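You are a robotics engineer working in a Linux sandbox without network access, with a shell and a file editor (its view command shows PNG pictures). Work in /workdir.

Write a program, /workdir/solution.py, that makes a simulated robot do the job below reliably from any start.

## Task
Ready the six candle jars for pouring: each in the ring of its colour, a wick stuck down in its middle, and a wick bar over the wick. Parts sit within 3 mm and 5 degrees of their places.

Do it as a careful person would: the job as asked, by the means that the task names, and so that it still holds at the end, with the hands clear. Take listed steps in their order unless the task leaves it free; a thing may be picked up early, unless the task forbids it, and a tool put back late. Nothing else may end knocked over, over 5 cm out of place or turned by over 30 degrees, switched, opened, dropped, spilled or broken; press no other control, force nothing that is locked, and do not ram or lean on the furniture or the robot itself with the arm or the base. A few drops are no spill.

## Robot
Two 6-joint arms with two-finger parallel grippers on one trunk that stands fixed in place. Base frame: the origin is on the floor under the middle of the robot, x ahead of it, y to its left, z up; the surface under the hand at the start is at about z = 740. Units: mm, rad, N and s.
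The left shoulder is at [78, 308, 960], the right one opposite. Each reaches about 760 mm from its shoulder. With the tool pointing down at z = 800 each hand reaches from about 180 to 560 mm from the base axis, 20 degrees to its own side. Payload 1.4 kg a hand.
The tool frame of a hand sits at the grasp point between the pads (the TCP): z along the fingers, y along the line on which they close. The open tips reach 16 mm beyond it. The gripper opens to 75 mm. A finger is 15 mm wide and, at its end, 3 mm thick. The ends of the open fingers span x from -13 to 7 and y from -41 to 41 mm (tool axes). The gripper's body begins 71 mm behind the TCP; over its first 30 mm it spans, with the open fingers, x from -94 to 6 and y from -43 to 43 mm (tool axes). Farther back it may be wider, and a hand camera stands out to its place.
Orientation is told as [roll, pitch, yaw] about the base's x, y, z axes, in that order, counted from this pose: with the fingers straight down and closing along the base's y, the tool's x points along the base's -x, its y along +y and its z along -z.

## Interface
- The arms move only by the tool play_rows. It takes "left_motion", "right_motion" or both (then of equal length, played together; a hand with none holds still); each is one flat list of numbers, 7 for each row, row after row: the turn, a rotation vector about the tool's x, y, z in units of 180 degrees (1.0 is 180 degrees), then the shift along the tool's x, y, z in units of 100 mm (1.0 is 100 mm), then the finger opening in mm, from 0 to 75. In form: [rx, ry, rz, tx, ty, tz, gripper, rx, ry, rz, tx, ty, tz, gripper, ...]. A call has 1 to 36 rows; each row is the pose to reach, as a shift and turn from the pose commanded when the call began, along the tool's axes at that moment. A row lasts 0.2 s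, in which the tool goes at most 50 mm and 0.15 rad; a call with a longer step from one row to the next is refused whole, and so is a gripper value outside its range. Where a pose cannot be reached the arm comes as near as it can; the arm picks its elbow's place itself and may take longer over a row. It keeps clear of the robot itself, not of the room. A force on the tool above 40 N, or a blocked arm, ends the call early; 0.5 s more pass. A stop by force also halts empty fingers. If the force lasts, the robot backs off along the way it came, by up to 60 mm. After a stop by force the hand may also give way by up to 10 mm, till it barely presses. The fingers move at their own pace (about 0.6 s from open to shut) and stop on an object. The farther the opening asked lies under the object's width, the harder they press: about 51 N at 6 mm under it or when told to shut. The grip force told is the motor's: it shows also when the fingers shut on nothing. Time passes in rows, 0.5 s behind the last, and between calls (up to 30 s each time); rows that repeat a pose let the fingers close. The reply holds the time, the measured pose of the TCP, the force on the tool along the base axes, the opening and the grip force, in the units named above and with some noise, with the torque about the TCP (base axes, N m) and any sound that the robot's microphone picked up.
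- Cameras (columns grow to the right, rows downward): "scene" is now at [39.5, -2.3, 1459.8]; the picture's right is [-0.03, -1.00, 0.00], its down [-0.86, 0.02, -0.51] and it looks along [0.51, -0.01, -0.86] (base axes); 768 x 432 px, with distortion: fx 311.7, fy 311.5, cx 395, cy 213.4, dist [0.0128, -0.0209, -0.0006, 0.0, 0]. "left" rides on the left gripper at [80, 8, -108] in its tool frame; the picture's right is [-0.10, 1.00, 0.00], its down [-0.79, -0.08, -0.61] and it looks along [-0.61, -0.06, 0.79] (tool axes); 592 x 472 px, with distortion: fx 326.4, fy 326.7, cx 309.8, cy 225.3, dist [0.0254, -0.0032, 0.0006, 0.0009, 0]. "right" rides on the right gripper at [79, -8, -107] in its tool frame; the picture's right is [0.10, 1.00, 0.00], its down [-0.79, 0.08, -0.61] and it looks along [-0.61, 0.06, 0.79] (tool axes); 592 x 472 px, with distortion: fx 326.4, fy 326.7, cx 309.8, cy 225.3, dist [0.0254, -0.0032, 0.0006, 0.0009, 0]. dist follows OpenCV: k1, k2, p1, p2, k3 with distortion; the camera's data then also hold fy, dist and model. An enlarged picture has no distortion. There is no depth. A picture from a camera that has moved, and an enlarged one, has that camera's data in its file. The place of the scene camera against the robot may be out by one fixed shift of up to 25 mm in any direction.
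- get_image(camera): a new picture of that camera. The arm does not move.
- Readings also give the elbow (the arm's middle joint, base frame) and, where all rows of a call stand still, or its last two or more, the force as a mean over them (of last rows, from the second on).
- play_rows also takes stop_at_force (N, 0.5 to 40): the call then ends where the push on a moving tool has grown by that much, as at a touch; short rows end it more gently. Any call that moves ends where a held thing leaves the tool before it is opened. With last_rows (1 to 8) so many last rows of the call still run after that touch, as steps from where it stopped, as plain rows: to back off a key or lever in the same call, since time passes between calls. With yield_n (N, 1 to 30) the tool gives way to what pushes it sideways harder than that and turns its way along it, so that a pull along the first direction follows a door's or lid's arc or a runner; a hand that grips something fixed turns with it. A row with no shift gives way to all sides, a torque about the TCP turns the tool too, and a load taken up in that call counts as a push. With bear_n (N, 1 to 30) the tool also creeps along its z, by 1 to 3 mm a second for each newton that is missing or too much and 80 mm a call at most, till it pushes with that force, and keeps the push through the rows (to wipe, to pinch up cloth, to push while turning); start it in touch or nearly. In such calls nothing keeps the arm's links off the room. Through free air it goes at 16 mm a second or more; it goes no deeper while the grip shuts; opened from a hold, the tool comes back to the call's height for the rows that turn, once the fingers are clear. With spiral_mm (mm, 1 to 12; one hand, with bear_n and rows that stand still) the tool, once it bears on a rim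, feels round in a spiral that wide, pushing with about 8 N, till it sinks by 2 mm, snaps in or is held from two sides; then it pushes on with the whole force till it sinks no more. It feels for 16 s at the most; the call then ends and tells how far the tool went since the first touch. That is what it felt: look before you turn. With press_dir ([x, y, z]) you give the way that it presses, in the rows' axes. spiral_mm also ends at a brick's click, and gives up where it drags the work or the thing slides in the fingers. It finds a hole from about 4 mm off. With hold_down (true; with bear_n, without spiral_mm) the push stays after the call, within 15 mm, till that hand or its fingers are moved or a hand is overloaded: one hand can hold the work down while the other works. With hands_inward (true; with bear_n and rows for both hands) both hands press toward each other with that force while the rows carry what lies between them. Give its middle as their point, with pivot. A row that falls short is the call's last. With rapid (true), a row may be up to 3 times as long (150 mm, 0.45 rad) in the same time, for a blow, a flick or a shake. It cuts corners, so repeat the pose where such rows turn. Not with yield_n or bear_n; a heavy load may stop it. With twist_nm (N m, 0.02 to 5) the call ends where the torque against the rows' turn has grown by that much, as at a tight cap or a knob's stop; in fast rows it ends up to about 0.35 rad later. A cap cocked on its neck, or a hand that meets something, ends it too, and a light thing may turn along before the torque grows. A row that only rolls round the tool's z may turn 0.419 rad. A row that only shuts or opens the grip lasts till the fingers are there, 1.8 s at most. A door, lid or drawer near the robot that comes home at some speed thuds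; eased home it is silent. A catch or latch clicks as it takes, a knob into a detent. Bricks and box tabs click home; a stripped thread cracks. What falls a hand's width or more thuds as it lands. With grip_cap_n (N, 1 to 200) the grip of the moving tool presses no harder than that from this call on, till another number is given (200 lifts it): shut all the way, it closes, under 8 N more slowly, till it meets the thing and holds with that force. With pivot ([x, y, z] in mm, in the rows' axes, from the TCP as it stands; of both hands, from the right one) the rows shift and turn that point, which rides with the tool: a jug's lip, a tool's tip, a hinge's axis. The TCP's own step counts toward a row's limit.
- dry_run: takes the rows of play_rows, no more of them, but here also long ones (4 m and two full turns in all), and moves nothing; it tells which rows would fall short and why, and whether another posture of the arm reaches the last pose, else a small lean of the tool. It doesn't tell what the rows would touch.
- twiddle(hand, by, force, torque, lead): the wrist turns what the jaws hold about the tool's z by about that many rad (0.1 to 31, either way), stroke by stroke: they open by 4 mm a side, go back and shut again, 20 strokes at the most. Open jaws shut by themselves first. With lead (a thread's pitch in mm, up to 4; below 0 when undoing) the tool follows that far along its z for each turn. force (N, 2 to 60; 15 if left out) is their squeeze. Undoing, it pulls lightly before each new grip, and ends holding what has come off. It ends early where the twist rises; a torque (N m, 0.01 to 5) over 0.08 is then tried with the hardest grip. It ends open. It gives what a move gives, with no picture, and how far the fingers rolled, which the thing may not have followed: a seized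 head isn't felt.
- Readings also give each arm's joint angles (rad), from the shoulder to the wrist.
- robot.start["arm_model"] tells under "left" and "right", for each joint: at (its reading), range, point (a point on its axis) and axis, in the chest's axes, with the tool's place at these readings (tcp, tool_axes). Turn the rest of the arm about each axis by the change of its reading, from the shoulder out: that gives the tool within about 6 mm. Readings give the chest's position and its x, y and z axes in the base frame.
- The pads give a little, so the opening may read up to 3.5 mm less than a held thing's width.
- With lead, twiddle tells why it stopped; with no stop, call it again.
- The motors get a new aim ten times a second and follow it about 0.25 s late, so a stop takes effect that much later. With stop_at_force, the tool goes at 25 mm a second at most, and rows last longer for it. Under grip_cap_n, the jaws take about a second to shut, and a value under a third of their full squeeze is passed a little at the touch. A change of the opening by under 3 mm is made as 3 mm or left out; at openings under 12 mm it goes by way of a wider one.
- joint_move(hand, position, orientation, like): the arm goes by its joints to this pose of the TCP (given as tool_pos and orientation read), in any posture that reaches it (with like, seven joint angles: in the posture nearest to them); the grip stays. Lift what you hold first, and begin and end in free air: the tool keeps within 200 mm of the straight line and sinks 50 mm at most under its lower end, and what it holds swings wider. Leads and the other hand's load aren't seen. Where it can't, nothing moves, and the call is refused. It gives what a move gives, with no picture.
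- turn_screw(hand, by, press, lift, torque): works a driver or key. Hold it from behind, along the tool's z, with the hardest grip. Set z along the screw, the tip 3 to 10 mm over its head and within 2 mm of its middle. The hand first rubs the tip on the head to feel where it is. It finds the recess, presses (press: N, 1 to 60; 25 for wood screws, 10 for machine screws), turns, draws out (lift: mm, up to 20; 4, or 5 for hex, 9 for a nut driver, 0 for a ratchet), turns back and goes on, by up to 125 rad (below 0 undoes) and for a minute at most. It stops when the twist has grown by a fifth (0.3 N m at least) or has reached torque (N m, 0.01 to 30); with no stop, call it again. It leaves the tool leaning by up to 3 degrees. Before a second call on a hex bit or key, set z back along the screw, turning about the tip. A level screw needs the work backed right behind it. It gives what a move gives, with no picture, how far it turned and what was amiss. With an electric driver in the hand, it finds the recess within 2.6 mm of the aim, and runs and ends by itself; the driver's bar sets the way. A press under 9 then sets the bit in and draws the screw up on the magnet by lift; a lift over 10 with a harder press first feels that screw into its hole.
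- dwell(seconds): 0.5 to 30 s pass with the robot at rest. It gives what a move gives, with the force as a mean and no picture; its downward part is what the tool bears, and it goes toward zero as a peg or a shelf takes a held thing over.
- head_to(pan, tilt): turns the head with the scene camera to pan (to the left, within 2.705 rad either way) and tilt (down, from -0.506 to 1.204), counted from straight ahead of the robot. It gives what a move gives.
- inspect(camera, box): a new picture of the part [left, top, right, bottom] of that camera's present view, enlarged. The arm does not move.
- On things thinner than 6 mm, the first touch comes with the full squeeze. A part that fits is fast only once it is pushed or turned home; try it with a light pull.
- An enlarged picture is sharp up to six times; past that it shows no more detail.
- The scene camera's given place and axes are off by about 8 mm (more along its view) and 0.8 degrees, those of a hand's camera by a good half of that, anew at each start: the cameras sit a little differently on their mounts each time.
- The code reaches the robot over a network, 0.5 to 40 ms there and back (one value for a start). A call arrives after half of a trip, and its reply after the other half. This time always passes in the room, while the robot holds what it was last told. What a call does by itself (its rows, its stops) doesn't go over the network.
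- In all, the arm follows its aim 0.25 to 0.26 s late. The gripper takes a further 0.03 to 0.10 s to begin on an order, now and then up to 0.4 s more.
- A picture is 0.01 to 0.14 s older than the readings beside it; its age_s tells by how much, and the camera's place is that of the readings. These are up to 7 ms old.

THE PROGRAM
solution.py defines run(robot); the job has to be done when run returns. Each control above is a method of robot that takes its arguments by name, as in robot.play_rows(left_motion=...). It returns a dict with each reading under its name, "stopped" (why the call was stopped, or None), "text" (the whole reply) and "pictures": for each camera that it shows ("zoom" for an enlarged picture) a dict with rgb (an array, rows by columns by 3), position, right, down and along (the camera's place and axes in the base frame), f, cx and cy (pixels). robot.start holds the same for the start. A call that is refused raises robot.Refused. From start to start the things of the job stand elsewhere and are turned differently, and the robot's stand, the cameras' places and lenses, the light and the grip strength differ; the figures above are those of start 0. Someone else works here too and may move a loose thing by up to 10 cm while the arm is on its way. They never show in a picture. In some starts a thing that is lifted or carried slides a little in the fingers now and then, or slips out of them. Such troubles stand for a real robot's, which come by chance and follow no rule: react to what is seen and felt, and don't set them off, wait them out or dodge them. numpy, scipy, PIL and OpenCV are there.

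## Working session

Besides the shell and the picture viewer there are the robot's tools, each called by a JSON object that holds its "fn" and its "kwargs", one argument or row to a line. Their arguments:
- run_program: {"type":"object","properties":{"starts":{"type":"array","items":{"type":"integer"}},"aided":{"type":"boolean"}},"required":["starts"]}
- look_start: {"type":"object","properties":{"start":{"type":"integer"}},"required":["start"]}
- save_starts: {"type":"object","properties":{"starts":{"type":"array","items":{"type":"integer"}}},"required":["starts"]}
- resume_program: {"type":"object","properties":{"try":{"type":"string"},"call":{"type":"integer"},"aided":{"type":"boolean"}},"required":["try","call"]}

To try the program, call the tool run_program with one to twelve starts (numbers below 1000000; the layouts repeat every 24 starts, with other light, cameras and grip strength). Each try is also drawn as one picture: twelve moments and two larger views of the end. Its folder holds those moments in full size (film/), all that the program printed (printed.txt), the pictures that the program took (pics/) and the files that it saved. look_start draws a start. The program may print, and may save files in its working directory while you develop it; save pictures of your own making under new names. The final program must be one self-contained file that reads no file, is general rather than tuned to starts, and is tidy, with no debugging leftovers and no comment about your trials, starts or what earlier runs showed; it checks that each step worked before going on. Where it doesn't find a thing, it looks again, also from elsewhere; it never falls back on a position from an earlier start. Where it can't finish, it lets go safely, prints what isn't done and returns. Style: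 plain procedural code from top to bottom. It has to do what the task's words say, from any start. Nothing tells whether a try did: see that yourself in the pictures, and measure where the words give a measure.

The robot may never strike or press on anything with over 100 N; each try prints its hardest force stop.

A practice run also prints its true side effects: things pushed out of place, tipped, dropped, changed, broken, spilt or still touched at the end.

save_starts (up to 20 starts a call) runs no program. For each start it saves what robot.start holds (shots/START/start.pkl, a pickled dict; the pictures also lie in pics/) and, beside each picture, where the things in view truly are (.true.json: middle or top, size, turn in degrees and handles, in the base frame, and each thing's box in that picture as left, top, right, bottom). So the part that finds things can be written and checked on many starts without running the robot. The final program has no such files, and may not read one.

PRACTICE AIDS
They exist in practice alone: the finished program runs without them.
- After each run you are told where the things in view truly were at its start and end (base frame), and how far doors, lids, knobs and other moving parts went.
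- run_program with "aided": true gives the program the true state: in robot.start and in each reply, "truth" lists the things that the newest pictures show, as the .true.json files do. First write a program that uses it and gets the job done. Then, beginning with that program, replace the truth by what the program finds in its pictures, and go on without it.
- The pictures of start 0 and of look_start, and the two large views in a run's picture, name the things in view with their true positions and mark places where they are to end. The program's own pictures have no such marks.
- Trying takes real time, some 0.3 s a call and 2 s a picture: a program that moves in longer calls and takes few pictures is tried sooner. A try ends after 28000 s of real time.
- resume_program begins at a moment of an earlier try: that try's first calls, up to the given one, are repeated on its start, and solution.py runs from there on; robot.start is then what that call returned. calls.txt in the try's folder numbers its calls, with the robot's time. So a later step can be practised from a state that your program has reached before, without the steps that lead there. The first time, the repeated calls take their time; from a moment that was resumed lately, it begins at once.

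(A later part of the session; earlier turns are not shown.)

```bash
cd /workdir && cat src/f_plan.py; cat devrun.py devtools.py
```

```text
# ---------------------------------------------------------------- planning
# A hold tells how a hand has a part: how far the fingers are tilted, and for a bar how far off its
# middle they are. A stance is a pose of the tool for picking up or setting down with such a hold.

TILTS = np.array([5, 15, 25, 33, 40, 46, 51, 56, 62]) * DEG
RIGHTING_TILTS = np.array([-39, -34, 5, 25, 40, 51, 56]) * DEG  # some are a quarter turn apart
GRIP_HEIGHT = {"jar": 42.0, "wick": 70.0, "bar": 19.5}
THICKNESS = {"jar": 2 * JAR_FLANK[1], "wick": 2 * WICK_RADIUS, "bar": 2 * BAR_HALF[1]}
PICK_OPENING = {"jar": OPEN, "wick": 28.0, "bar": 38.0}
RELEASE_OPENING = {"jar": 68.0, "wick": 16.0, "bar": 27.0}
PICK_LIFT = {"jar": 48.0, "wick": 42.0, "bar": 42.0}
PLACE_LIFT = {"jar": 45.0, "wick": 64.0, "bar": 44.0}
DETOUR = {"jar": 15.0, "wick": 60.0, "bar": 15.0}
FLAT_VIEW = {"jar": 0.0, "wick": 8.0, "bar": 45.0}  # what it costs when the camera sees a seat almost edge-on
SEAT_ROOM = {"jar": 36.0, "wick": 28.0, "bar": 42.0}
AWKWARD = 25.0  # the cost of a pick above which a bar is first turned
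PINCH, PINCH_HEIGHT = np.array([1.5, 0, 12.0]), 80.0  # where the fingertips hold a wick's end to press it down
PRESS_OPENING, PRESS_LIFT = 18.0, 30.0
SAFE_GAP = 14.0
SWELLING = np.array([0, 0, 0, 0, 0, 8.0, 0, 18.0])  # added to low obstacles that the hand travels over


def is_done(scene, kind, ring):
    return any(thing.ring == ring and thing.good for thing in of_kind(scene, kind))


def own_body(arm):
    """The arm's foot and its half of the robot's stand."""
    T = base_error(arm.hand, arm.calibration)
    return [column(T @ pose(shoulder(arm.hand)), 1020.0, thickness=60.0),
            column(T @ pose([0, 210 * SIDE[arm.hand], 0]), 860.0, (158, 210))]


def room(scene):
    """The fixed obstacles. Beyond the things of the job there may be walls, so that counts as blocked."""
    y = [thing.pose[1, 3] for thing in scene.things]
    left, right = max(y + [330]) + 120, min(y + [-330]) - 120
    far = max([thing.pose[0, 3] for thing in scene.things] + [760]) + 65
    walls = [column(pose([500, side, 0]), TALL, (500, 100)) for side in (left + 100, right - 100)]
    walls.append(column(pose([far + 100, 0, 0]), TALL, (100, 1000)))
    return floors(scene) + scene.poster + walls + [c for arm in scene.arms for c in own_body(arm)]


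def obstacles(scene, *without):
    things = [thing for thing in scene.things if not any(thing is other for other in without)]
    return np.array(room(scene) + [c for thing in things for c in columns_of(thing.kind, thing.pose)])


def strain(q):
    """How awkward a posture is: a nearly straight arm and a bent wrist make the tool unsteady."""
    bend = elbow_bend(q) / DEG
    return max(0.0, 42 - bend) ** 2 / 50 + max(0.0, 30 - bend) ** 2 / 25 + (q[4] / 0.6) ** 2 + (q[5] / 1.3) ** 2


def stance_cost(arm, tool, lift, widths, columns):
    """The cost of coming straight down to this pose with the fingers at these widths; infinite if that won't do."""
    q, above = joints_for(arm, tool), joints_for(arm, shifted(tool, lift * EZ))
    if not (within_limits(q, 0.1) and within_limits(above, 0.1)):
        return np.inf
    body = apply(tool, hand_skin(arm.hand, widths[0])[1])
    body_gap = min(clearance(columns, body), body[:, 2].min() - TABLE)
    if body_gap < 5:
        return np.inf
    finger_gap = min(clearance(columns, apply(tool, hand_skin(arm.hand, width)[0]), 10.0) for width in widths)
    if finger_gap < 2.5:
        return np.inf
    return (strain(q) + strain(above)) / 2 + (20 - body_gap) ** 2 / 16 + (10 - finger_gap) ** 2 / 10


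def ways_round(arm, kind, T, purpose):
    """The ways in which the hand can stand at a part: offset along it, yaw, roll, and what that costs."""
    outward = heading(T[:3, 3] - shoulder(arm.hand))
    if kind != "bar":
        ways = [(0, outward + swing * DEG, 0, 0) for swing in (0, 15, -15, 30, -30, 50, -50, 70, -70, 90, -90)]
        return ways + [(7, outward, 0, 10)] * (kind == "jar")
    along = outward + wrap(heading(T[:3, 0]) - outward, np.pi)
    ends = (along, along - np.copysign(np.pi, along - outward))
    if purpose == "turn":
        return [(offset, yaw + askew * DEG, 0, (offset / 12) ** 2) for askew in (55, -55, 40, -40, 25, -25)
                for offset in (0, 14, 28, 40) if offset + abs(askew) < 70 for yaw in ends]
    if purpose == "pick":
        return [(offset, yaw, 0, (offset / 12) ** 2) for offset in (4, 12, 20, 30, 40) for yaw in ends]
    return [(offset, yaw, np.copysign(roll, wrap(outward - yaw)) * DEG, (roll / 3.5) ** 2)
            for offset in (4, 12, 20) for yaw in ends for roll in (0, 4, 7, 10, 12, 14)]


def tried_before(scene, tool):
    """What it costs that the tool has had setbacks in this pose."""
    return 6 * sum(np.all(np.abs(tool - other)[:3] < [0.2, 0.2, 0.2, 12]) for other in scene.setbacks)


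def stances(scene, arm, kind, T, purpose, columns):
    """For each hold, the best stance in which this arm can pick, place or turn a part at T."""
    lift = (PLACE_LIFT if purpose == "place" else PICK_LIFT)[kind]
    opening = {"pick": PICK_OPENING[kind], "place": RELEASE_OPENING[kind], "turn": OPEN}[purpose]
    best = {}
    for offset, yaw, roll, extra in ways_round(arm, kind, T, purpose):
        for tilt in TILTS:
            part = pose(T[:3, 3], rz(yaw) @ rx(roll))
            tool = part @ pose([-offset, 0, GRIP_HEIGHT[kind]], tool_axes(0, tilt))
            hold, least = (arm.hand, tilt, offset), extra + (tilt / 0.5) ** 2 + tried_before(scene, tool)
            if purpose == "place" and tilt > 42 * DEG:
                least += FLAT_VIEW[kind]
            bound = best[hold].cost if hold in best else np.inf
            if least + strain(joints_for(arm, tool)) < bound:
                cost = least + stance_cost(arm, tool, lift, (opening, THICKNESS[kind]), columns)
                if cost < bound:
                    best[hold] = SimpleNamespace(arm=arm, hold=hold, part=part, tool=tool, lift=lift, opening=opening,
                                                 cost=cost)
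    return best


def all_stances(scene, kind, T, purpose, without):
    """The stances of both arms, as if one thing were not there. A wick that goes through the bar is no obstacle."""
    threaded = [wick for wick in of_kind(scene, "wick") if kind == "bar" and np.linalg.norm((wick.pose - T)[:2, 3]) < 10]
    columns = obstacles(scene, without, *threaded)
    return {hold: stance for arm in scene.arms for hold, stance in stances(scene, arm, kind, T, purpose, columns).items()}


def ways_to_right(arm, T, tilt):
    """The yaws of the hand at a jar that is being stood up, each with the jar's axes against it and what that costs.

    A lying jar is taken across, even a little askew, or end to end by fingers that reach past its middle.
    """
    if not is_lying(T):
        return [(way[1], rz(np.pi / 2), 0) for way in ways_round(arm, "jar", T, "place")]
    x, y, _ = np.eye(3)
    ways = [(y, end * x, askew, abs(askew) / 2) for end in (1, -1) for askew in (0, 20, -20)]
    ways += [(x, end * y, 0, 10) for end in (1, -1) if tilt > 45 * DEG]
    return [(heading(T[:3, 2]) - heading(axis) + askew * DEG, np.c_[side, np.cross(axis, side), axis], extra)
            for side, axis, askew, extra in ways]


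def righting_stances(scene, jar, T):
    """For each hold, the best stance for a jar at T that is being stood up."""
    columns, best, lift = obstacles(scene, jar), {}, PLACE_LIFT["jar"]
    for arm, tilt in product(scene.arms, RIGHTING_TILTS):
        for yaw, axes, extra in ways_to_right(arm, T, tilt):
            endwise = abs(axes[1, 2])
            grasp = (JAR_HEIGHT / 2 if endwise else GRIP_HEIGHT["jar"]) * EZ
            part = pose(apply(T, grasp), rz(yaw) @ axes) @ pose(-grasp)
            tool = pose(apply(T, grasp), tool_axes(yaw, tilt)) @ pose(14 * endwise * EZ)
            hold = (arm.hand, *np.round(part[:3, 2] @ tool[:3, :3], 2), endwise * tilt)
            cost = extra + stance_cost(arm, tool, lift, (OPEN, THICKNESS["jar"]), columns) + tried_before(scene, tool)
            if cost < (best[hold].cost if hold in best else np.inf):
                best[hold] = SimpleNamespace(arm=arm, hold=hold, part=part, tool=tool, lift=lift, opening=OPEN, cost=cost)
    return best


def ways_to_take(scene, thing):
    """The stances for picking a thing up; a bar comes off its wick the way that it went on."""
    if is_lying(thing.pose):
        return righting_stances(scene, thing, thing.pose)
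    on_wick = thing.kind == "bar" and thing.ring is not None
    return all_stances(scene, thing.kind, thing.pose, "place" if on_wick else "pick", thing)


def press_stance(scene, wick):
    """The best stance for pinching a seated wick's end. At some tilts the wrist can't be levelled without shifting it."""
    columns, found = obstacles(scene, wick), []
    for arm, tilt in product(scene.arms, TILTS[np.abs(TILTS - 15 * DEG) > 5 * DEG]):
        for _, yaw, _, _ in ways_round(arm, "wick", wick.pose, "press"):
            tool = pose(apply(wick.pose, PINCH_HEIGHT * EZ), tool_axes(yaw, tilt)) @ pose(-PINCH)
            cost = stance_cost(arm, tool, PRESS_LIFT, (PRESS_OPENING, THICKNESS["wick"]), columns)
            cost += (tilt / 0.5) ** 2 + (joints_for(arm, tool)[4] / 0.15) ** 2 + tried_before(scene, tool)
            if cost < np.inf:
                found.append(SimpleNamespace(arm=arm, tool=tool, lift=PRESS_LIFT, opening=PRESS_OPENING, cost=cost))
    return cheapest(found)


def cheapest(options):
    return min(filter(None, options), key=lambda option: option.cost, default=None)


def least_cost(stances):
    return min((stance.cost for stance in stances.values()), default=np.inf)


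def carry(thing, picks, places, ring=None, extra=0.0):
    """The best way to take a thing from one of these stances to another with the same hold."""
    return cheapest(SimpleNamespace(thing=thing, pick=picks[hold], place=places[hold], ring=ring,
                                    cost=picks[hold].cost + places[hold].cost + extra) for hold in picks if hold in places)


def free_spots(scene, thing):
    """Places on the bare table, with room around them, those first that both arms reach well."""
    places = grid((270, -330), (520, 331), 20.0, TABLE)
    gaps = plan_distances(obstacles(scene, thing), places).min(0)
    order = np.argsort(np.linalg.norm(places[:, :2] - [350, 0], axis=1) - 3 * np.minimum(gaps, 80))
    spots = []
    for place in places[order][gaps[order] > 45]:
        if all(np.linalg.norm(place - other) > 80 for other in spots):
            spots.append(place)
    return [pose(place, rz(yaw * DEG)) for place in spots[:8] for yaw in ((0, 40, -40) if thing.kind == "bar" else (0,))]


def ways_to_leave(scene, thing):
    """For each free spot, the stances for setting a thing down there."""
    return [all_stances(scene, thing.kind, spot, "pick", thing) for spot in free_spots(scene, thing)]


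def carry_by_stages(scene, thing, picks, places):
    """The first half of a carry that sets the thing down on the way, to take it anew."""
    options = []
    for there in ways_to_leave(scene, thing):
        onward = carry(thing, there, places)
        options.append(onward and carry(thing, picks, there, extra=onward.cost + DETOUR[thing.kind]))
    return cheapest(options)


def stand_up(scene, jar):
    """The best move toward standing a lying jar on a free spot; it may first have to be laid down another way round."""
    picks, spots = ways_to_take(scene, jar), free_spots(scene, jar)
    standing = [righting_stances(scene, jar, spot) for spot in spots]
    options = [carry(jar, picks, there) for there in standing]
    for spot, yaw in product(spots[:5], range(0, 360, 45)):
        laid = righting_stances(scene, jar, spot @ pose(R=rz(yaw * DEG)) @ pose([0, JAR_HEIGHT / 2, 0]) @ ON_SIDE)
        onward = cheapest(carry(jar, laid, there) for there in standing)
        options.append(onward and carry(jar, picks, laid, extra=onward.cost + DETOUR["jar"]))
    return cheapest(options)


def swing_stance(scene, thing):
    """The best stance from which the shut fingers can push the nearer end of a bar round toward the robot."""
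    columns, found, lift = obstacles(scene, thing), [], PICK_LIFT["bar"]
    for arm, tilt in product(scene.arms, TILTS):
        outward = unit((thing.pose[:3, 3] - shoulder(arm.hand)) * [1, 1, 0])
        along = -np.sign(thing.pose[:3, 0] @ outward) * thing.pose[:3, 0]
        across = unit(outward - (outward @ along) * along)
        start = thing.pose[:3, 3] + (BAR_HALF[0] + 9) * along - 9 * across + (GRIP_HEIGHT["bar"] - 1) * EZ
        tool, stroke = pose(start, tool_axes(heading(start - shoulder(arm.hand)), tilt)), -38 * along - 30 * across
        cost = sum(stance_cost(arm, shifted(tool, share * stroke), lift, [0], columns) for share in (0, 1))
        part = pose(thing.pose[:3, 3] - 15 * along, rz(heading(along - across)))
        if cost < np.inf and abs(along @ outward) < 0.7:
            found.append(SimpleNamespace(arm=arm, hold=None, part=part, tool=tool, lift=lift, opening=0, stroke=stroke,
                                         cost=cost + tried_before(scene, tool)))
    return cheapest(found)


def turn_handy(scene, thing):
    """The best way to make a bar easy to take: by closing the fingers on it askew or, failing that, by a push."""
    pinches, options = sorted(all_stances(scene, "bar", thing.pose, "turn", thing).values(), key=lambda way: way.cost), []
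    for stance in pinches[:8] or filter(None, [swing_stance(scene, thing)]):
        then = least_cost(all_stances(scene, "bar", stance.part, "pick", thing))
        options.append(SimpleNamespace(thing=thing, pick=stance, place=None, ring=None, cost=stance.cost + min(then, 200)))
    return cheapest(options)


def in_the_way(scene, kind, ring):
    """The uppermost thing that is on or near a seat, other than the parts that belong under it."""
    centre, below = seat(scene, kind, ring)[None, :3, 3], KINDS[:KINDS.index(kind)]
    things = [thing for thing in scene.things if not (thing.ring == ring and thing.kind in below)
              and plan_distances(columns_of(thing.kind, thing.pose), centre).min() < SEAT_ROOM[kind]]
    return max(things, key=lambda thing: KINDS.index(thing.kind), default=None)


def clear_away(scene, thing):
    picks = ways_to_take(scene, thing)
    return cheapest(carry(thing, picks, there) for there in ways_to_leave(scene, thing))


def move_to(scene, kind, ring, things, picks):
    """The best move toward seating one of these things, which can be picked from these stances, at a ring."""
    there = in_the_way(scene, kind, ring)
    if there and (there.kind != kind or ring not in there.rings):
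        return clear_away(scene, there)
    places = all_stances(scene, kind, seat(scene, kind, ring), "place", there)
    suited = [(thing, stances) for thing, stances in zip(things, picks)
              if thing is there or (not there and thing.ring is None and ring in thing.rings)]
    move = cheapest(carry(thing, stances, places, ring) for thing, stances in suited)
    if places and (move is None or (move.cost > least_cost(places) + DETOUR[kind] + 8 and not there)):
        easiest = sorted((pair for pair in suited if pair[1]), key=lambda pair: least_cost(pair[1]))[:2]
        move = cheapest([move] + [carry_by_stages(scene, thing, stances, places) for thing, stances in easiest])
    return move


def fetch_early(scene, thing):
    """A move toward bringing out a loose part if it would be hard to get at once the board is full, else None."""
    if apply(inv(scene.board), thing.pose[:3, 3])[0] < 0:
        return None
    full = [make_thing(kind, seat(scene, kind, ring), ring) for kind in KINDS[:2] for ring in range(len(RINGS))]
    later = SimpleNamespace(**{**vars(scene), "things": scene.things + full})
    now = least_cost(ways_to_take(scene, thing))
    if least_cost(ways_to_take(later, thing)) < max(AWKWARD, now + 5):
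        return None
    handier = turn_handy(scene, thing) if thing.kind == "bar" and now > AWKWARD else None
    return handier if handier and handier.cost < now else clear_away(scene, thing)


def preparing_move(scene):
    """What comes before the next jar is seated: standing up a lying jar, or fetching a part from behind the board."""
    loose = sorted((thing for thing in scene.things if thing.ring is None), key=lambda thing: -lean(thing.pose))
    moves = ((stand_up if is_lying(thing.pose) else fetch_early)(scene, thing) for thing in loose)
    return next(filter(None, moves), None)


def open_rings(scene, kind):
    """The rings at which a part of this kind comes next."""
    return [ring for ring in range(len(RINGS)) if not is_done(scene, kind, ring)
            and all(is_done(scene, other, ring) for other in KINDS[:KINDS.index(kind)])]


def next_move(scene, kind):
    """The best move toward seating one more part of this kind, the far row first; None if there is none."""
    rings = open_rings(scene, kind)
    things = [thing for thing in of_kind(scene, kind) if rings and not thing.good]
    picks = [ways_to_take(scene, thing) for thing in things]
    move = next(filter(None, (move_to(scene, kind, ring, things, picks) for ring in rings)), None)
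    if kind == "bar" and (move is None or move.pick.cost > AWKWARD and move.thing.ring is None):
        handier = cheapest(turn_handy(scene, thing) for thing, stances in zip(things, picks)
                           if thing.ring is None and least_cost(stances) > AWKWARD)
        if handier and (move is None or handier.cost < move.pick.cost):
            return handier
    return move


def raised(q, angle):
    """The posture with the shoulder raised, and the wrist keeping the tool's tilt as far as it can."""
    return np.clip(q + [0, -angle, 0, angle, 0, 0], Q_MIN, Q_MAX - 0.02)


def route(arm, goal, columns, load):
    """A joint path to goal, no higher than it must be to keep the hand and its load clear."""
    points, options = np.vstack([*hand_skin(arm.hand, arm.grip), load]), []
    swollen = columns + np.outer(columns[:, -1] < 1000, SWELLING)

    def least_gap(a, b, columns):
        placed = (apply(tool_pose(arm, q), points) for q in np.linspace(a, b, int(np.abs(b - a).max() / 0.02) + 2))
        return min(min(clearance(columns, at, SAFE_GAP), at[:, 2].min() - TABLE) for at in placed)

    for height in np.arange(0, 330, 25):
        up, over = (raised(q, max(0.0, TABLE + 75 + height - tool_pose(arm, q)[2, 3]) / 400) for q in (arm.q, goal))
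        short = SAFE_GAP - least_gap(up, over, swollen)
        for end, top in ((arm.q, up), (goal, over)):
            short += max(0.0, least_gap(end, end, columns) - least_gap(end, top, columns) - 2)
        options.append((short, height, [up, over, goal]))
        if short <= 0:
            break
    return min(options, key=lambda option: option[:2])[2]


plain_run = run
def final_truth(robot, scene):
    found = {}
    for ring in RINGS[[0, 2, 3, 5]]:
        pixels = project(scene.overview, apply(scene.board, block((40, 40), 0, 85) + ring))
        box = [int(v) for v in (*pixels.min(0), *pixels.max(0))]
        for t in robot.inspect(camera="scene", box=box).get("truth") or []:
            found[t["name"], tuple(t["centre"])] = t
    return list(found.values())
def run(robot):
    cv2.setNumThreads(1)
    try:
        plain_run(robot)
    except Exception:
        import traceback; print(traceback.format_exc()[-700:])
    try:
        LOG.append(("start truth", robot.start.get("truth")))
        if robot.start.get("truth"):
            LOG.append(("end truth", final_truth(robot, SCENES[0])))
    finally:
        save_log()
def brief(x):
    if isinstance(x, np.ndarray) and x.shape == (4, 4): return '%s/%.1f/%.1f' % (x[:3, 3].round(1), heading(x[:3, 0]) / DEG, lean(x) / DEG)
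    if isinstance(x, (float, np.floating)): return '%.2f' % x
    return str(x)
VIEWS = []
def pack(picture):
    p = dict(picture); p['rgb'] = cv2.imencode('.jpg', np.asarray(p['rgb']), [cv2.IMWRITE_JPEG_QUALITY, 96, cv2.IMWRITE_JPEG_SAMPLING_FACTOR, cv2.IMWRITE_JPEG_SAMPLING_FACTOR_444])[1]
    return p
def log_view(view, entry):
    view.number = len(VIEWS); VIEWS.append(0); LOG.append(entry)
NOTES_FILE = 'notes.txt'
def note(what, view, *values):
    number = getattr(view, 'number', None)
    LOG.append(('note', what, number, values))
    now = next((e[2] for e in reversed(LOG) if e[0] == 'play'), 0)
    print('%6.1f' % now, what, '#%d' % number if number is not None else '', *map(brief, values), file=open(NOTES_FILE, 'a'))
def save_log():
    pickle.dump(LOG, open('log.pkl', 'wb'))
SCENES = []
```

```bash
cd /workdir && cat exp21.py; echo ------; cat exp23.py; echo -----; cat t55.py; ls runs | sed 's/_start.*//' | uniq -c | tail -22 | tr '\n' ' '
```

```text
def state(arm):
    tr=[e for e in LOG if e[0]=='play'][-1][8].get('truth') or []
    return [(t['name'][-4:],t['centre'],t['tilt']) for t in tr if np.linalg.norm(np.array(t['centre'][:2])-[475,90])<30 and 'wick' in t['name']]
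def last():
    import re; tx=[e for e in LOG if e[0]=='play'][-1][8]['text']; return re.findall(r'right_grasp_force: (\S+)',tx),[l for l in tx.splitlines() if ':' not in l[:28]][:3]
def run(robot):
    scene=resumed(robot); arm=scene.arms[1]
    arm.hold=inv(tool_pose(arm))@pose(tool_pose(arm)[:3,3]-69*EZ); foot=arm.hold[:3,3]
    print('start',arm.width,arm.force,np.arccos(-tool_pose(arm)[2,2])/DEG)
    top=shifted(tool_pose(arm),10*EZ)
    for cap in (2,3,5,8):
        set_grip(arm,14); slide(arm,top,0.3)
        arm.grip=0.0; play(arm,[arm.command]*6,grip_cap_n=cap); print('cap',cap,'width',arm.width,arm.force,last())
        z0=tool_pose(arm)[:3,3]; base=arm.command.copy()
        for k in range(1,6):
            play(arm,list(np.linspace(arm.command,base+lead_for(arm,arm.q,foot,-2.5*k),4)[1:])+[base+lead_for(arm,arm.q,foot,-2.5*k)]*2)
            print('  ',k*2.5,(tool_pose(arm)[:3,3]-z0).round(1),arm.force,arm.width,last()[0],state(arm))
            if tool_pose(arm)[2,3]<z0[2]-10: break
        arm.grip=14.0; play(arm,[arm.q+arm.bias]*2)
    save_log()
------
def peek(scene, near):
    pixels = project(scene.overview, block((45, 45), -20, 100) + near)
    box = [int(v) for v in (*pixels.min(0), *pixels.max(0))]
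    tr = scene.robot.inspect(camera="scene", box=box).get("truth") or []
    d = {t['name'][-4:].strip(): t for t in tr if np.linalg.norm(np.array(t['centre'][:2]) - near[:2]) < 45 and t['centre'][2] > 775}
    return np.subtract(d['wick']['centre'], d['jar']['centre'])*[1,1,0] if 'jar' in d and 'wick' in d else None
VARIANTS=[(f,l,e) for f in (5.0,8.0) for l in (0,1) for e in (2,4)]+[(6.5,1,2),(3.0,1,2)]
def wiggle(scene,wick):
    stance=press_stance(scene,wick); arm=stance.arm; arm.grip=stance.opening
    travel(scene, arm, nearest_joints(arm, shifted(stance.tool, stance.lift * EZ)))
    slide(arm, shifted(stance.tool, 6 * EZ))
    goal = apply(see_wick(scene, look(arm), wick.ring).shown, PINCH_HEIGHT * EZ)
    aim(arm, PINCH, goal, 1.0); sink(arm, PINCH, goal[2]); set_grip(arm,0); q=arm.q.copy()
    for turn in (0.022,0.0): follow(arm,[[q+[0,0,0,0,turn,0]]],0.3,False)
    set_grip(arm,stance.opening); slide(arm, shifted(stance.tool, stance.lift * EZ))
def parkall(scene):
    for arm in scene.arms: park(scene, arm)
def seat_one(scene,kind,ring):
    for _ in range(4):
        if is_done(scene,kind,ring): return
        parkall(scene)
        if not seated(scene,kind,ring): survey(scene)
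        things = [t for t in of_kind(scene, kind) if not t.good]
        if seated(scene,kind,ring): things=[seated(scene,kind,ring)]
        make_move(scene, move_to(scene, kind, ring, things, [ways_to_take(scene, t) for t in things]))
def tilt_test(scene,ring):
    parkall(scene); jar, wick = seated(scene, 'jar', ring), seated(scene, 'wick', ring); at = jar.pose[:3, 3].copy(); before=peek(scene,at); old=jar.pose.copy()
    scene.things = [t for t in scene.things if t is not wick]
    for k in range(4):
        scene.tries['jar',ring]=0
        stance = cheapest(all_stances(scene, 'jar', jar.pose, 'place', jar).values()); stance.opening = OPEN; arm = stance.arm
        take(scene, jar, stance); rise(arm, 60)
        if k==0:
            slide(arm, shifted(tool_pose(arm), 60 * EZ + 60 * unit((shoulder(arm.hand) - at) * [1, 1, 0])))
            q = arm.q.copy(); q2 = q.copy(); q2[4] = 1.2 * (1 if q[4] <= 0 else -1)
            follow(arm, [[q2]], 0.6); follow(arm, [[q]], 0.6)
        place(scene, jar, stance, ring, False)
        if jar.good: break
    parkall(scene); after=peek(scene,at); scene.things.append(wick)
    wick.pose=pose(jar.pose[:3,3]+JAR_FLOOR*EZ+after); wick.looks=0
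    stuck=np.linalg.norm(after)<5.5; wick.good=bool(np.linalg.norm(after)<2.3)
    note('RESULT',None,stuck,before,after); return stuck
def run(robot):
    global PRESS,PRESS_TRIES,LEADS,EASE
    cv2.setNumThreads(1); PRESS_TRIES=1
    scene = SimpleNamespace(robot=robot, arms=[make_arm(robot, hand) for hand in SIDE], things=[], cards=[], setbacks=[], misses=[], tries=Counter())
    set_up(scene); rng=np.random.default_rng(int(abs(robot.start["left_tool_pos"][0]) * 10)); ring=[0,1,2,3,5,0,2,4][rng.integers(8)]; out=''
    try:
        seat_one(scene,'jar',ring); control=rng.random()<0.5
        for k in list(rng.permutation(len(VARIANTS)))+[None]:
            scene.setbacks=[]; wick=seated(scene,'wick',ring)
            was=bool(wick and wick.good and wick.stuck)
            if k is None and not was: break
            scene.tries['wick',ring]=0
            seat_one(scene,'wick',ring); wick=seated(scene,'wick',ring)
            try:
                if was: wiggle(scene,wick)
                note('TRIAL',None,ring,k is not None and VARIANTS[k],was)
                if k is not None:
                    PRESS,l,EASE=VARIANTS[k]; LEADS=l*np.array([0, 1, 1, 1, 0, 0])
                    press_wick(scene,wick)
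            except Trouble as t: note('SETBACK',None,str(t))
            wick.stuck=tilt_test(scene,ring); out+=('|' if k is None else '')+('S' if wick.stuck else 'f'); save_log()
    except Exception as e:
        import traceback; print(traceback.format_exc()[-300:])
    print(ring,out); save_log()
-----
import pickle,glob,sys,numpy as np
np.set_printoptions(precision=2,suppress=True,linewidth=200)
rows=[]
for run in sorted(glob.glob('runs/%s_start*'%sys.argv[1])):
    try: L=pickle.load(open(run+'/log.pkl','rb'))
    except Exception as e: print(run,e); continue
    cur=None
    for e in L:
        if e[0]!='note': continue
        if e[1]=='TRIAL': cur=dict(run=run.split('start')[1],ring=e[3][0],var=e[3][1],was=e[3][2],p=None)
        elif e[1]=='PRESSED' and cur: cur['p']=e[3]
        elif e[1]=='RESULT' and cur: cur['res']=e[3][0]; cur['ba']=e[3][1:]; rows.append(cur); cur=None
pickle.dump(rows,open('rows%s.pkl'%sys.argv[1],'wb'))
for r in sorted(rows,key=lambda r:(bool(r['res']),np.linalg.norm(r['p'][4][:2]) if r['p'] else 9)):
    if r['p'] is None: print(r['run'],r['ring'],r['var'],r['was'],r['res'],r['ba']); continue
    ring,F,f0,felt,drift,roll,miss,off,plunge,tilt,bend,dq1,dq2,bias=r['p']
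    print('%2s r%d %s w%d %s f%4.1f/%4.1f d%5.2f %5.2f %5.2f roll%5.2f off%s pl%4.1f t%2.0f b%2.0f'%(r['run'],ring,'%.0f%d%d'%r['var'],r['was'],'S' if r['res'] else 'f',f0,felt,*drift,roll,off.round(1),plunge[2],tilt,bend),dq2.round().astype(int)[1:5], int(np.abs(dq1).max()))
      1 028       1 029       1 030       1 031       1 032       1 033       1 034       1 035       1 036       1 037       1 038       1 039       1 040      12 041       1 042       1 043       1 044      12 045       1 046       1 047      12 048      12 049 
```

```bash
cd /workdir; for r in runs/03[5-9]* runs/04[0-7]*; do echo $r $(wc -l < $r/printed.txt) $(grep -c grip_cap $r/calls.txt); done | tr '\n' ';'
```

```text
runs/035_start8 18 0;runs/036_start8 2 0;runs/037_start8 1 0;runs/038_start8 18 0;runs/039_start8 5 0;runs/040_start8 7 0;runs/041_start0 4 0;runs/041_start1 4 0;runs/041_start11 5 0;runs/041_start13 4 0;runs/041_start14 10 0;runs/041_start15 8 0;runs/041_start16 4 0;runs/041_start17 4 0;runs/041_start18 12 0;runs/041_start21 5 0;runs/041_start3 5 0;runs/041_start7 8 0;runs/042_start8 13 0;runs/043_start8 5 0;runs/044_start8 1 0;runs/045_start0 0 0;runs/045_start1 0 0;runs/045_start10 0 0;runs/045_start11 0 0;runs/045_start12 0 0;runs/045_start17 1 0;runs/045_start19 0 0;runs/045_start2 0 0;runs/045_start22 2 0;runs/045_start23 0 0;runs/045_start3 0 0;runs/045_start5 0 0;runs/046_start8 45 0;runs/047_start3 2 0;
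```

```bash
cd /workdir && for r in runs/0*; do if grep -q "^cap" $r/printed.txt 2>/dev/null; then echo $r; cut -c1-230 $r/printed.txt; fi; done; ls runs/048_start0; for r in 038 039 040 042 043 046; do echo == $r; cut -c1-200 runs/${r}_start8/printed.txt | head -14; done
```

```text
runs/046_start8
start 1.5 [-2.8 -2.9  0.7] 32.54728076359238
cap 2 width 2.6 [ 2.6  2.3 -0.5] (['1.6'], ["right joints allow a turn about the tool's z of: [1.92, -2.094]"])
   2.5 [-1.9 -1.8 -1.5] [1.2 1.2 1.6] 2.6 ['1.8'] [('wick', [474.0, 91.0, 802.0], 0)]
   5.0 [-4.3 -4.2 -3.4] [-0.7 -0.1  1. ] 2.6 ['1.6'] [('wick', [472.0, 89.0, 802.0], 2)]
   7.5 [-9.7 -9.6 -8.7] [0.2 0.1 2.8] 2.6 ['1.5'] [('wick', [469.0, 86.0, 803.0], 8)]
   10.0 [-14.5 -14.4 -17.8] [-3.  -2.3  3.6] 2.6 ['2.0'] [('wick', [466.0, 83.0, 803.0], 12)]
cap 3 width 2.2 [ 3.   2.1 -0.9] (['7.6'], ["right joints allow a turn about the tool's z of: [1.92, -2.094]"])
   2.5 [-0.4  0.  -1.1] [4.9 4.5 1. ] 2.2 ['6.9'] [('wick', [473.0, 89.0, 802.0], 0)]
   5.0 [-3.2 -2.7 -2.6] [1.1 1.5 2.2] 2.6 ['5.8'] [('wick', [471.0, 88.0, 802.0], 3)]
   7.5 [-8.1 -7.6 -6.4] [-1.5 -0.4  3.8] 2.6 ['5.9'] [('wick', [468.0, 85.0, 803.0], 8)]
   10.0 [-13.6 -12.9 -13.3] [-0.8 -0.7  5.4] 2.6 ['5.6'] [('wick', [464.0, 81.0, 803.0], 15)]
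cap 5 width 2.2 [0.2 0.6 0.7] (['9.3'], ["right joints allow a turn about the tool's z of: [1.92, -2.094]"])
   2.5 [-3.  -2.5 -2. ] [-2.4 -2.7  0.8] 2.2 ['9.5'] [('wick', [470.0, 87.0, 802.0], 0)]
   5.0 [-2.6 -2.6 -3.5] [3.4 3.1 4.3] 2.6 ['6.3'] [('wick', [470.0, 87.0, 802.0], 0)]
   7.5 [-6.3 -5.8 -8.2] [2.5 2.3 4.4] 2.6 ['6.8'] [('wick', [468.0, 85.0, 802.0], 3)]
   10.0 [-11.3 -10.6 -14.6] [1.7 1.  6. ] 2.6 ['6.7'] [('wick', [465.0, 82.0, 803.0], 8)]
cap 8 width 0.7 [ 3.9  4.6 -0.3] (['16.2'], ["right joints allow a turn about the tool's z of: [1.92, -2.094]"])
   2.5 [-0.8 -0.1 -1. ] [ 0.9  1.5 -0.7] 0.7 ['16.9'] [('wick', [469.0, 88.0, 802.0], 1)]
   5.0 [-1.3 -0.7 -2.2] [4.7 3.4 3.7] 0.7 ['16.5'] [('wick', [469.0, 87.0, 802.0], 1)]
   7.5 [-1.8 -0.8 -3. ] [4.9 4.2 5.4] 0.7 ['16.2'] [('wick', [469.0, 87.0, 802.0], 1)]
   10.0 [-7.8 -6.9 -7.5] [-1.4 -0.1  7.8] 0.7 ['16.5'] [('wick', [465.0, 84.0, 802.0], 6)]
   12.5 [ -9.   -8.1 -10.6] [-3.  -3.3  7.8] 0.7 ['56.0'] [('wick', [465.0, 84.0, 803.0], 7)]
Traceback (most recent call last):
  File "solution.py", line 603, in play
    reply = arm.robot.play_rows(**{arm.hand + "_motion": [float(v) for v in rows]}, **options)
Refused: row 1 steps farther than a row can; nothing moved

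During handling of the above exception, another exception occurred:

Traceback (most recent call last):
  File "solution.py", line 1926, in run
    arm.grip=14.0; play(arm,[arm.q+arm.bias]*2)
                   ~~~~^^^^^^^^^^^^^^^^^^^^^^^^
  File "solution.py", line 605, in play
    raise Trouble("a move was refused: %s" % refusal)
<run_path>.Trouble: a move was refused: row 1 steps farther than a row can; nothing moved
calls.txt
film
film.png
log.pkl
notes.txt
pics
printed.txt
solution.py
== 038
[array([-2.1, -1.6, 10.8]), array([-6.1, -7.4,  0.8])]
Traceback (most recent call last):
  File "solution.py", line 1934, in run
    let_go(arm,16,64)
    ~~~~~~^^^^^^^^^^^
  File "solution.py", line 1545, in let_go
    set_grip(arm, min(opening, OPEN))
    ~~~~~~~~^^^^^^^^^^^^^^^^^^^^^^^^^
  File "solution.py", line 649, in set_grip
    play(arm, [arm.command] * 2)
== 039
[array([-0.4,  1.2, 10. ]), array([-7.8, -8. ,  0.1])]
ring 4 [(' jar', [475.0, 90.0, 782.0], 0), ('wick', [476.0, 90.0, 802.0], 0)] -> after tilt [(' jar', [421.0, 121.0, 892.0], 2), ('wick', [413.0, 110.0, 912.0], 2)] support in the middle 0.48
ring 3 [('wick', [475.0, 181.0, 802.0], 0), (' jar', [475.0, 182.0, 782.0], 0)] -> after tilt [('wick', [412.0, 185.0, 915.0], 1), (' jar', [415.0, 199.0, 895.0], 1)] support in the middle 0.27
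ring 1 [(' jar', [567.0, 90.0, 782.0], 0), ('wick', [568.0, 89.0, 802.0], 0)] -> after tilt [(' jar', [512.0, 111.0, 894.0], 1), ('wick', [514.0, 124.0, 914.0], 1)] support in the middle 0.41
ring 2 [('wick', [566.0, -1.0, 802.0], 0), (' jar', [566.0, -2.0, 782.0], 0)] -> after tilt [('wick', [510.0, -19.0, 914.0], 1), (' jar', [518.0, -31.0, 895.0], 1)] support in the middle 0.06
== 040
TROUBLE a move was refused: row 1 steps farther than a row can; nothing moved [ 0.77  1.03 -0.44 -0.94 -0.   -0.04] [ 0.77  0.95 -0.49 -1.05  0.01 -0.04] []
TROUBLE a move was refused: row 1 steps farther than a row can; nothing moved [-0.39  1.09 -0.38 -0.83  0.01  0.03] [-0.39  0.95 -0.46 -0.95  0.01  0.03] []
TROUBLE stopped in row 2 (left hand): the force on the tool passed its limit at 40 N (the readings are from after the stop); the commanded pose is now the measured one [-0.39  0.9  -0.65 -0.73  0.02  
ring 4 F12 e0.00 f [ 3.  3. 12.] [ 3.  3. 12.] dz [-2.5 -1.9 -4.3] [-2.5 -1.9 -4.3] [-2.5 -1.9 -4.3] [(' jar', [474.0, 89.0, 782.0], 0), ('wick', [475.0, 90.0, 802.0], 0)] -> after tilt [(' jar', [423
3 the fingers do not get down to the jar
ring 1 F22 e0.00 f [-3.  2. 22.] [-3.  2. 22.] dz [-5.5  2.9 -3.2] [-5.5  2.9 -3.2] [-5.5  2.9 -3.2] [(' jar', [566.0, 89.0, 782.0], 0), ('wick', [566.0, 88.0, 802.0], 0)] -> after tilt [(' jar', [516
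ring 2 F14 e0.50 f [-2. -2. 12.] [-6. -4.  5.] dz [-3.4 -1.6 -5.6] [-1.2 -0.7 -2.8] [-19.9 -12.7 -20.2] [('wick', [566.0, -1.0, 802.0], 0), (' jar', [565.0, -2.0, 782.0], 0)] -> after tilt [('wick', [
== 042
[(' jar', [475.0, 90.0, 782.0], 0), ('wick', [475.0, 92.0, 802.0], 0)]
[(' jar', [475.0, 90.0, 782.0], 0), ('wick', [475.0, 92.0, 802.0], 0)]
4 [-2.5  0.6 -0.5] [(' jar', [475.0, 90.0, 782.0], 0), ('wick', [475.0, 92.0, 802.0], 0)]
6 [-1.7  5.7  3.9] [(' jar', [475.0, 90.0, 782.0], 0), ('wick', [475.0, 92.0, 802.0], 0)]
8 [-5.6  5.2 -2.5] [(' jar', [475.0, 90.0, 782.0], 0), ('wick', [473.0, 93.0, 802.0], 3)]
10 [-7.5  6.6 -0.4] [(' jar', [475.0, 90.0, 782.0], 0), ('wick', [471.0, 95.0, 803.0], 6)]
13 [-9.2  9.9  0.3] [(' jar', [475.0, 91.0, 782.0], 0), ('wick', [470.0, 98.0, 803.0], 9)]
16 [-9.5 10.3  0.2] [(' jar', [475.0, 91.0, 782.0], 0), ('wick', [470.0, 98.0, 803.0], 10)]
[(' jar', [474.0, 91.0, 782.0], 0), ('wick', [475.0, 92.0, 802.0], 0)]
-8 [ 4.1 -5.  -0.1] [(' jar', [474.0, 91.0, 782.0], 0), ('wick', [477.0, 90.0, 803.0], 4)]
-12 [ 7.4 -8.6 -2.4] [(' jar', [474.0, 91.0, 782.0], 0), ('wick', [480.0, 87.0, 803.0], 10)]
-16 [  9.1 -10.5   0.7] [(' jar', [475.0, 91.0, 782.0], 0), ('wick', [481.0, 85.0, 803.0], 12)]
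[(' jar', [475.0, 91.0, 782.0], 0), ('wick', [475.0, 91.0, 802.0], 1)]
== 043
4 [ 0  2 20] t0/0 z782
6 [ 0  2 20] t1/0 z782
8 [-2  3 20] t3/0 z782
9 [-3  4 21] t5/0 z782
nudged [(' jar', [475.0, 90.0, 782.0], 0), ('wick', [475.0, 92.0, 802.0], 0)] -> after tilt [(' jar', [426.0, 118.0, 890.0], 0), ('wick', [418.0, 107.0, 910.0], 0)] support in the middle 0.50
== 046
start 1.5 [-2.8 -2.9  0.7] 32.54728076359238
cap 2 width 2.6 [ 2.6  2.3 -0.5] (['1.6'], ["right joints allow a turn about the tool's z of: [1.92, -2.094]"])
   2.5 [-1.9 -1.8 -1.5] [1.2 1.2 1.6] 2.6 ['1.8'] [('wick', [474.0, 91.0, 802.0], 0)]
   5.0 [-4.3 -4.2 -3.4] [-0.7 -0.1  1. ] 2.6 ['1.6'] [('wick', [472.0, 89.0, 802.0], 2)]
   7.5 [-9.7 -9.6 -8.7] [0.2 0.1 2.8] 2.6 ['1.5'] [('wick', [469.0, 86.0, 803.0], 8)]
   10.0 [-14.5 -14.4 -17.8] [-3.  -2.3  3.6] 2.6 ['2.0'] [('wick', [466.0, 83.0, 803.0], 12)]
cap 3 width 2.2 [ 3.   2.1 -0.9] (['7.6'], ["right joints allow a turn about the tool's z of: [1.92, -2.094]"])
   2.5 [-0.4  0.  -1.1] [4.9 4.5 1. ] 2.2 ['6.9'] [('wick', [473.0, 89.0, 802.0], 0)]
   5.0 [-3.2 -2.7 -2.6] [1.1 1.5 2.2] 2.6 ['5.8'] [('wick', [471.0, 88.0, 802.0], 3)]
   7.5 [-8.1 -7.6 -6.4] [-1.5 -0.4  3.8] 2.6 ['5.9'] [('wick', [468.0, 85.0, 803.0], 8)]
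   10.0 [-13.6 -12.9 -13.3] [-0.8 -0.7  5.4] 2.6 ['5.6'] [('wick', [464.0, 81.0, 803.0], 15)]
cap 5 width 2.2 [0.2 0.6 0.7] (['9.3'], ["right joints allow a turn about the tool's z of: [1.92, -2.094]"])
   2.5 [-3.  -2.5 -2. ] [-2.4 -2.7  0.8] 2.2 ['9.5'] [('wick', [470.0, 87.0, 802.0], 0)]
   5.0 [-2.6 -2.6 -3.5] [3.4 3.1 4.3] 2.6 ['6.3'] [('wick', [470.0, 87.0, 802.0], 0)]
```

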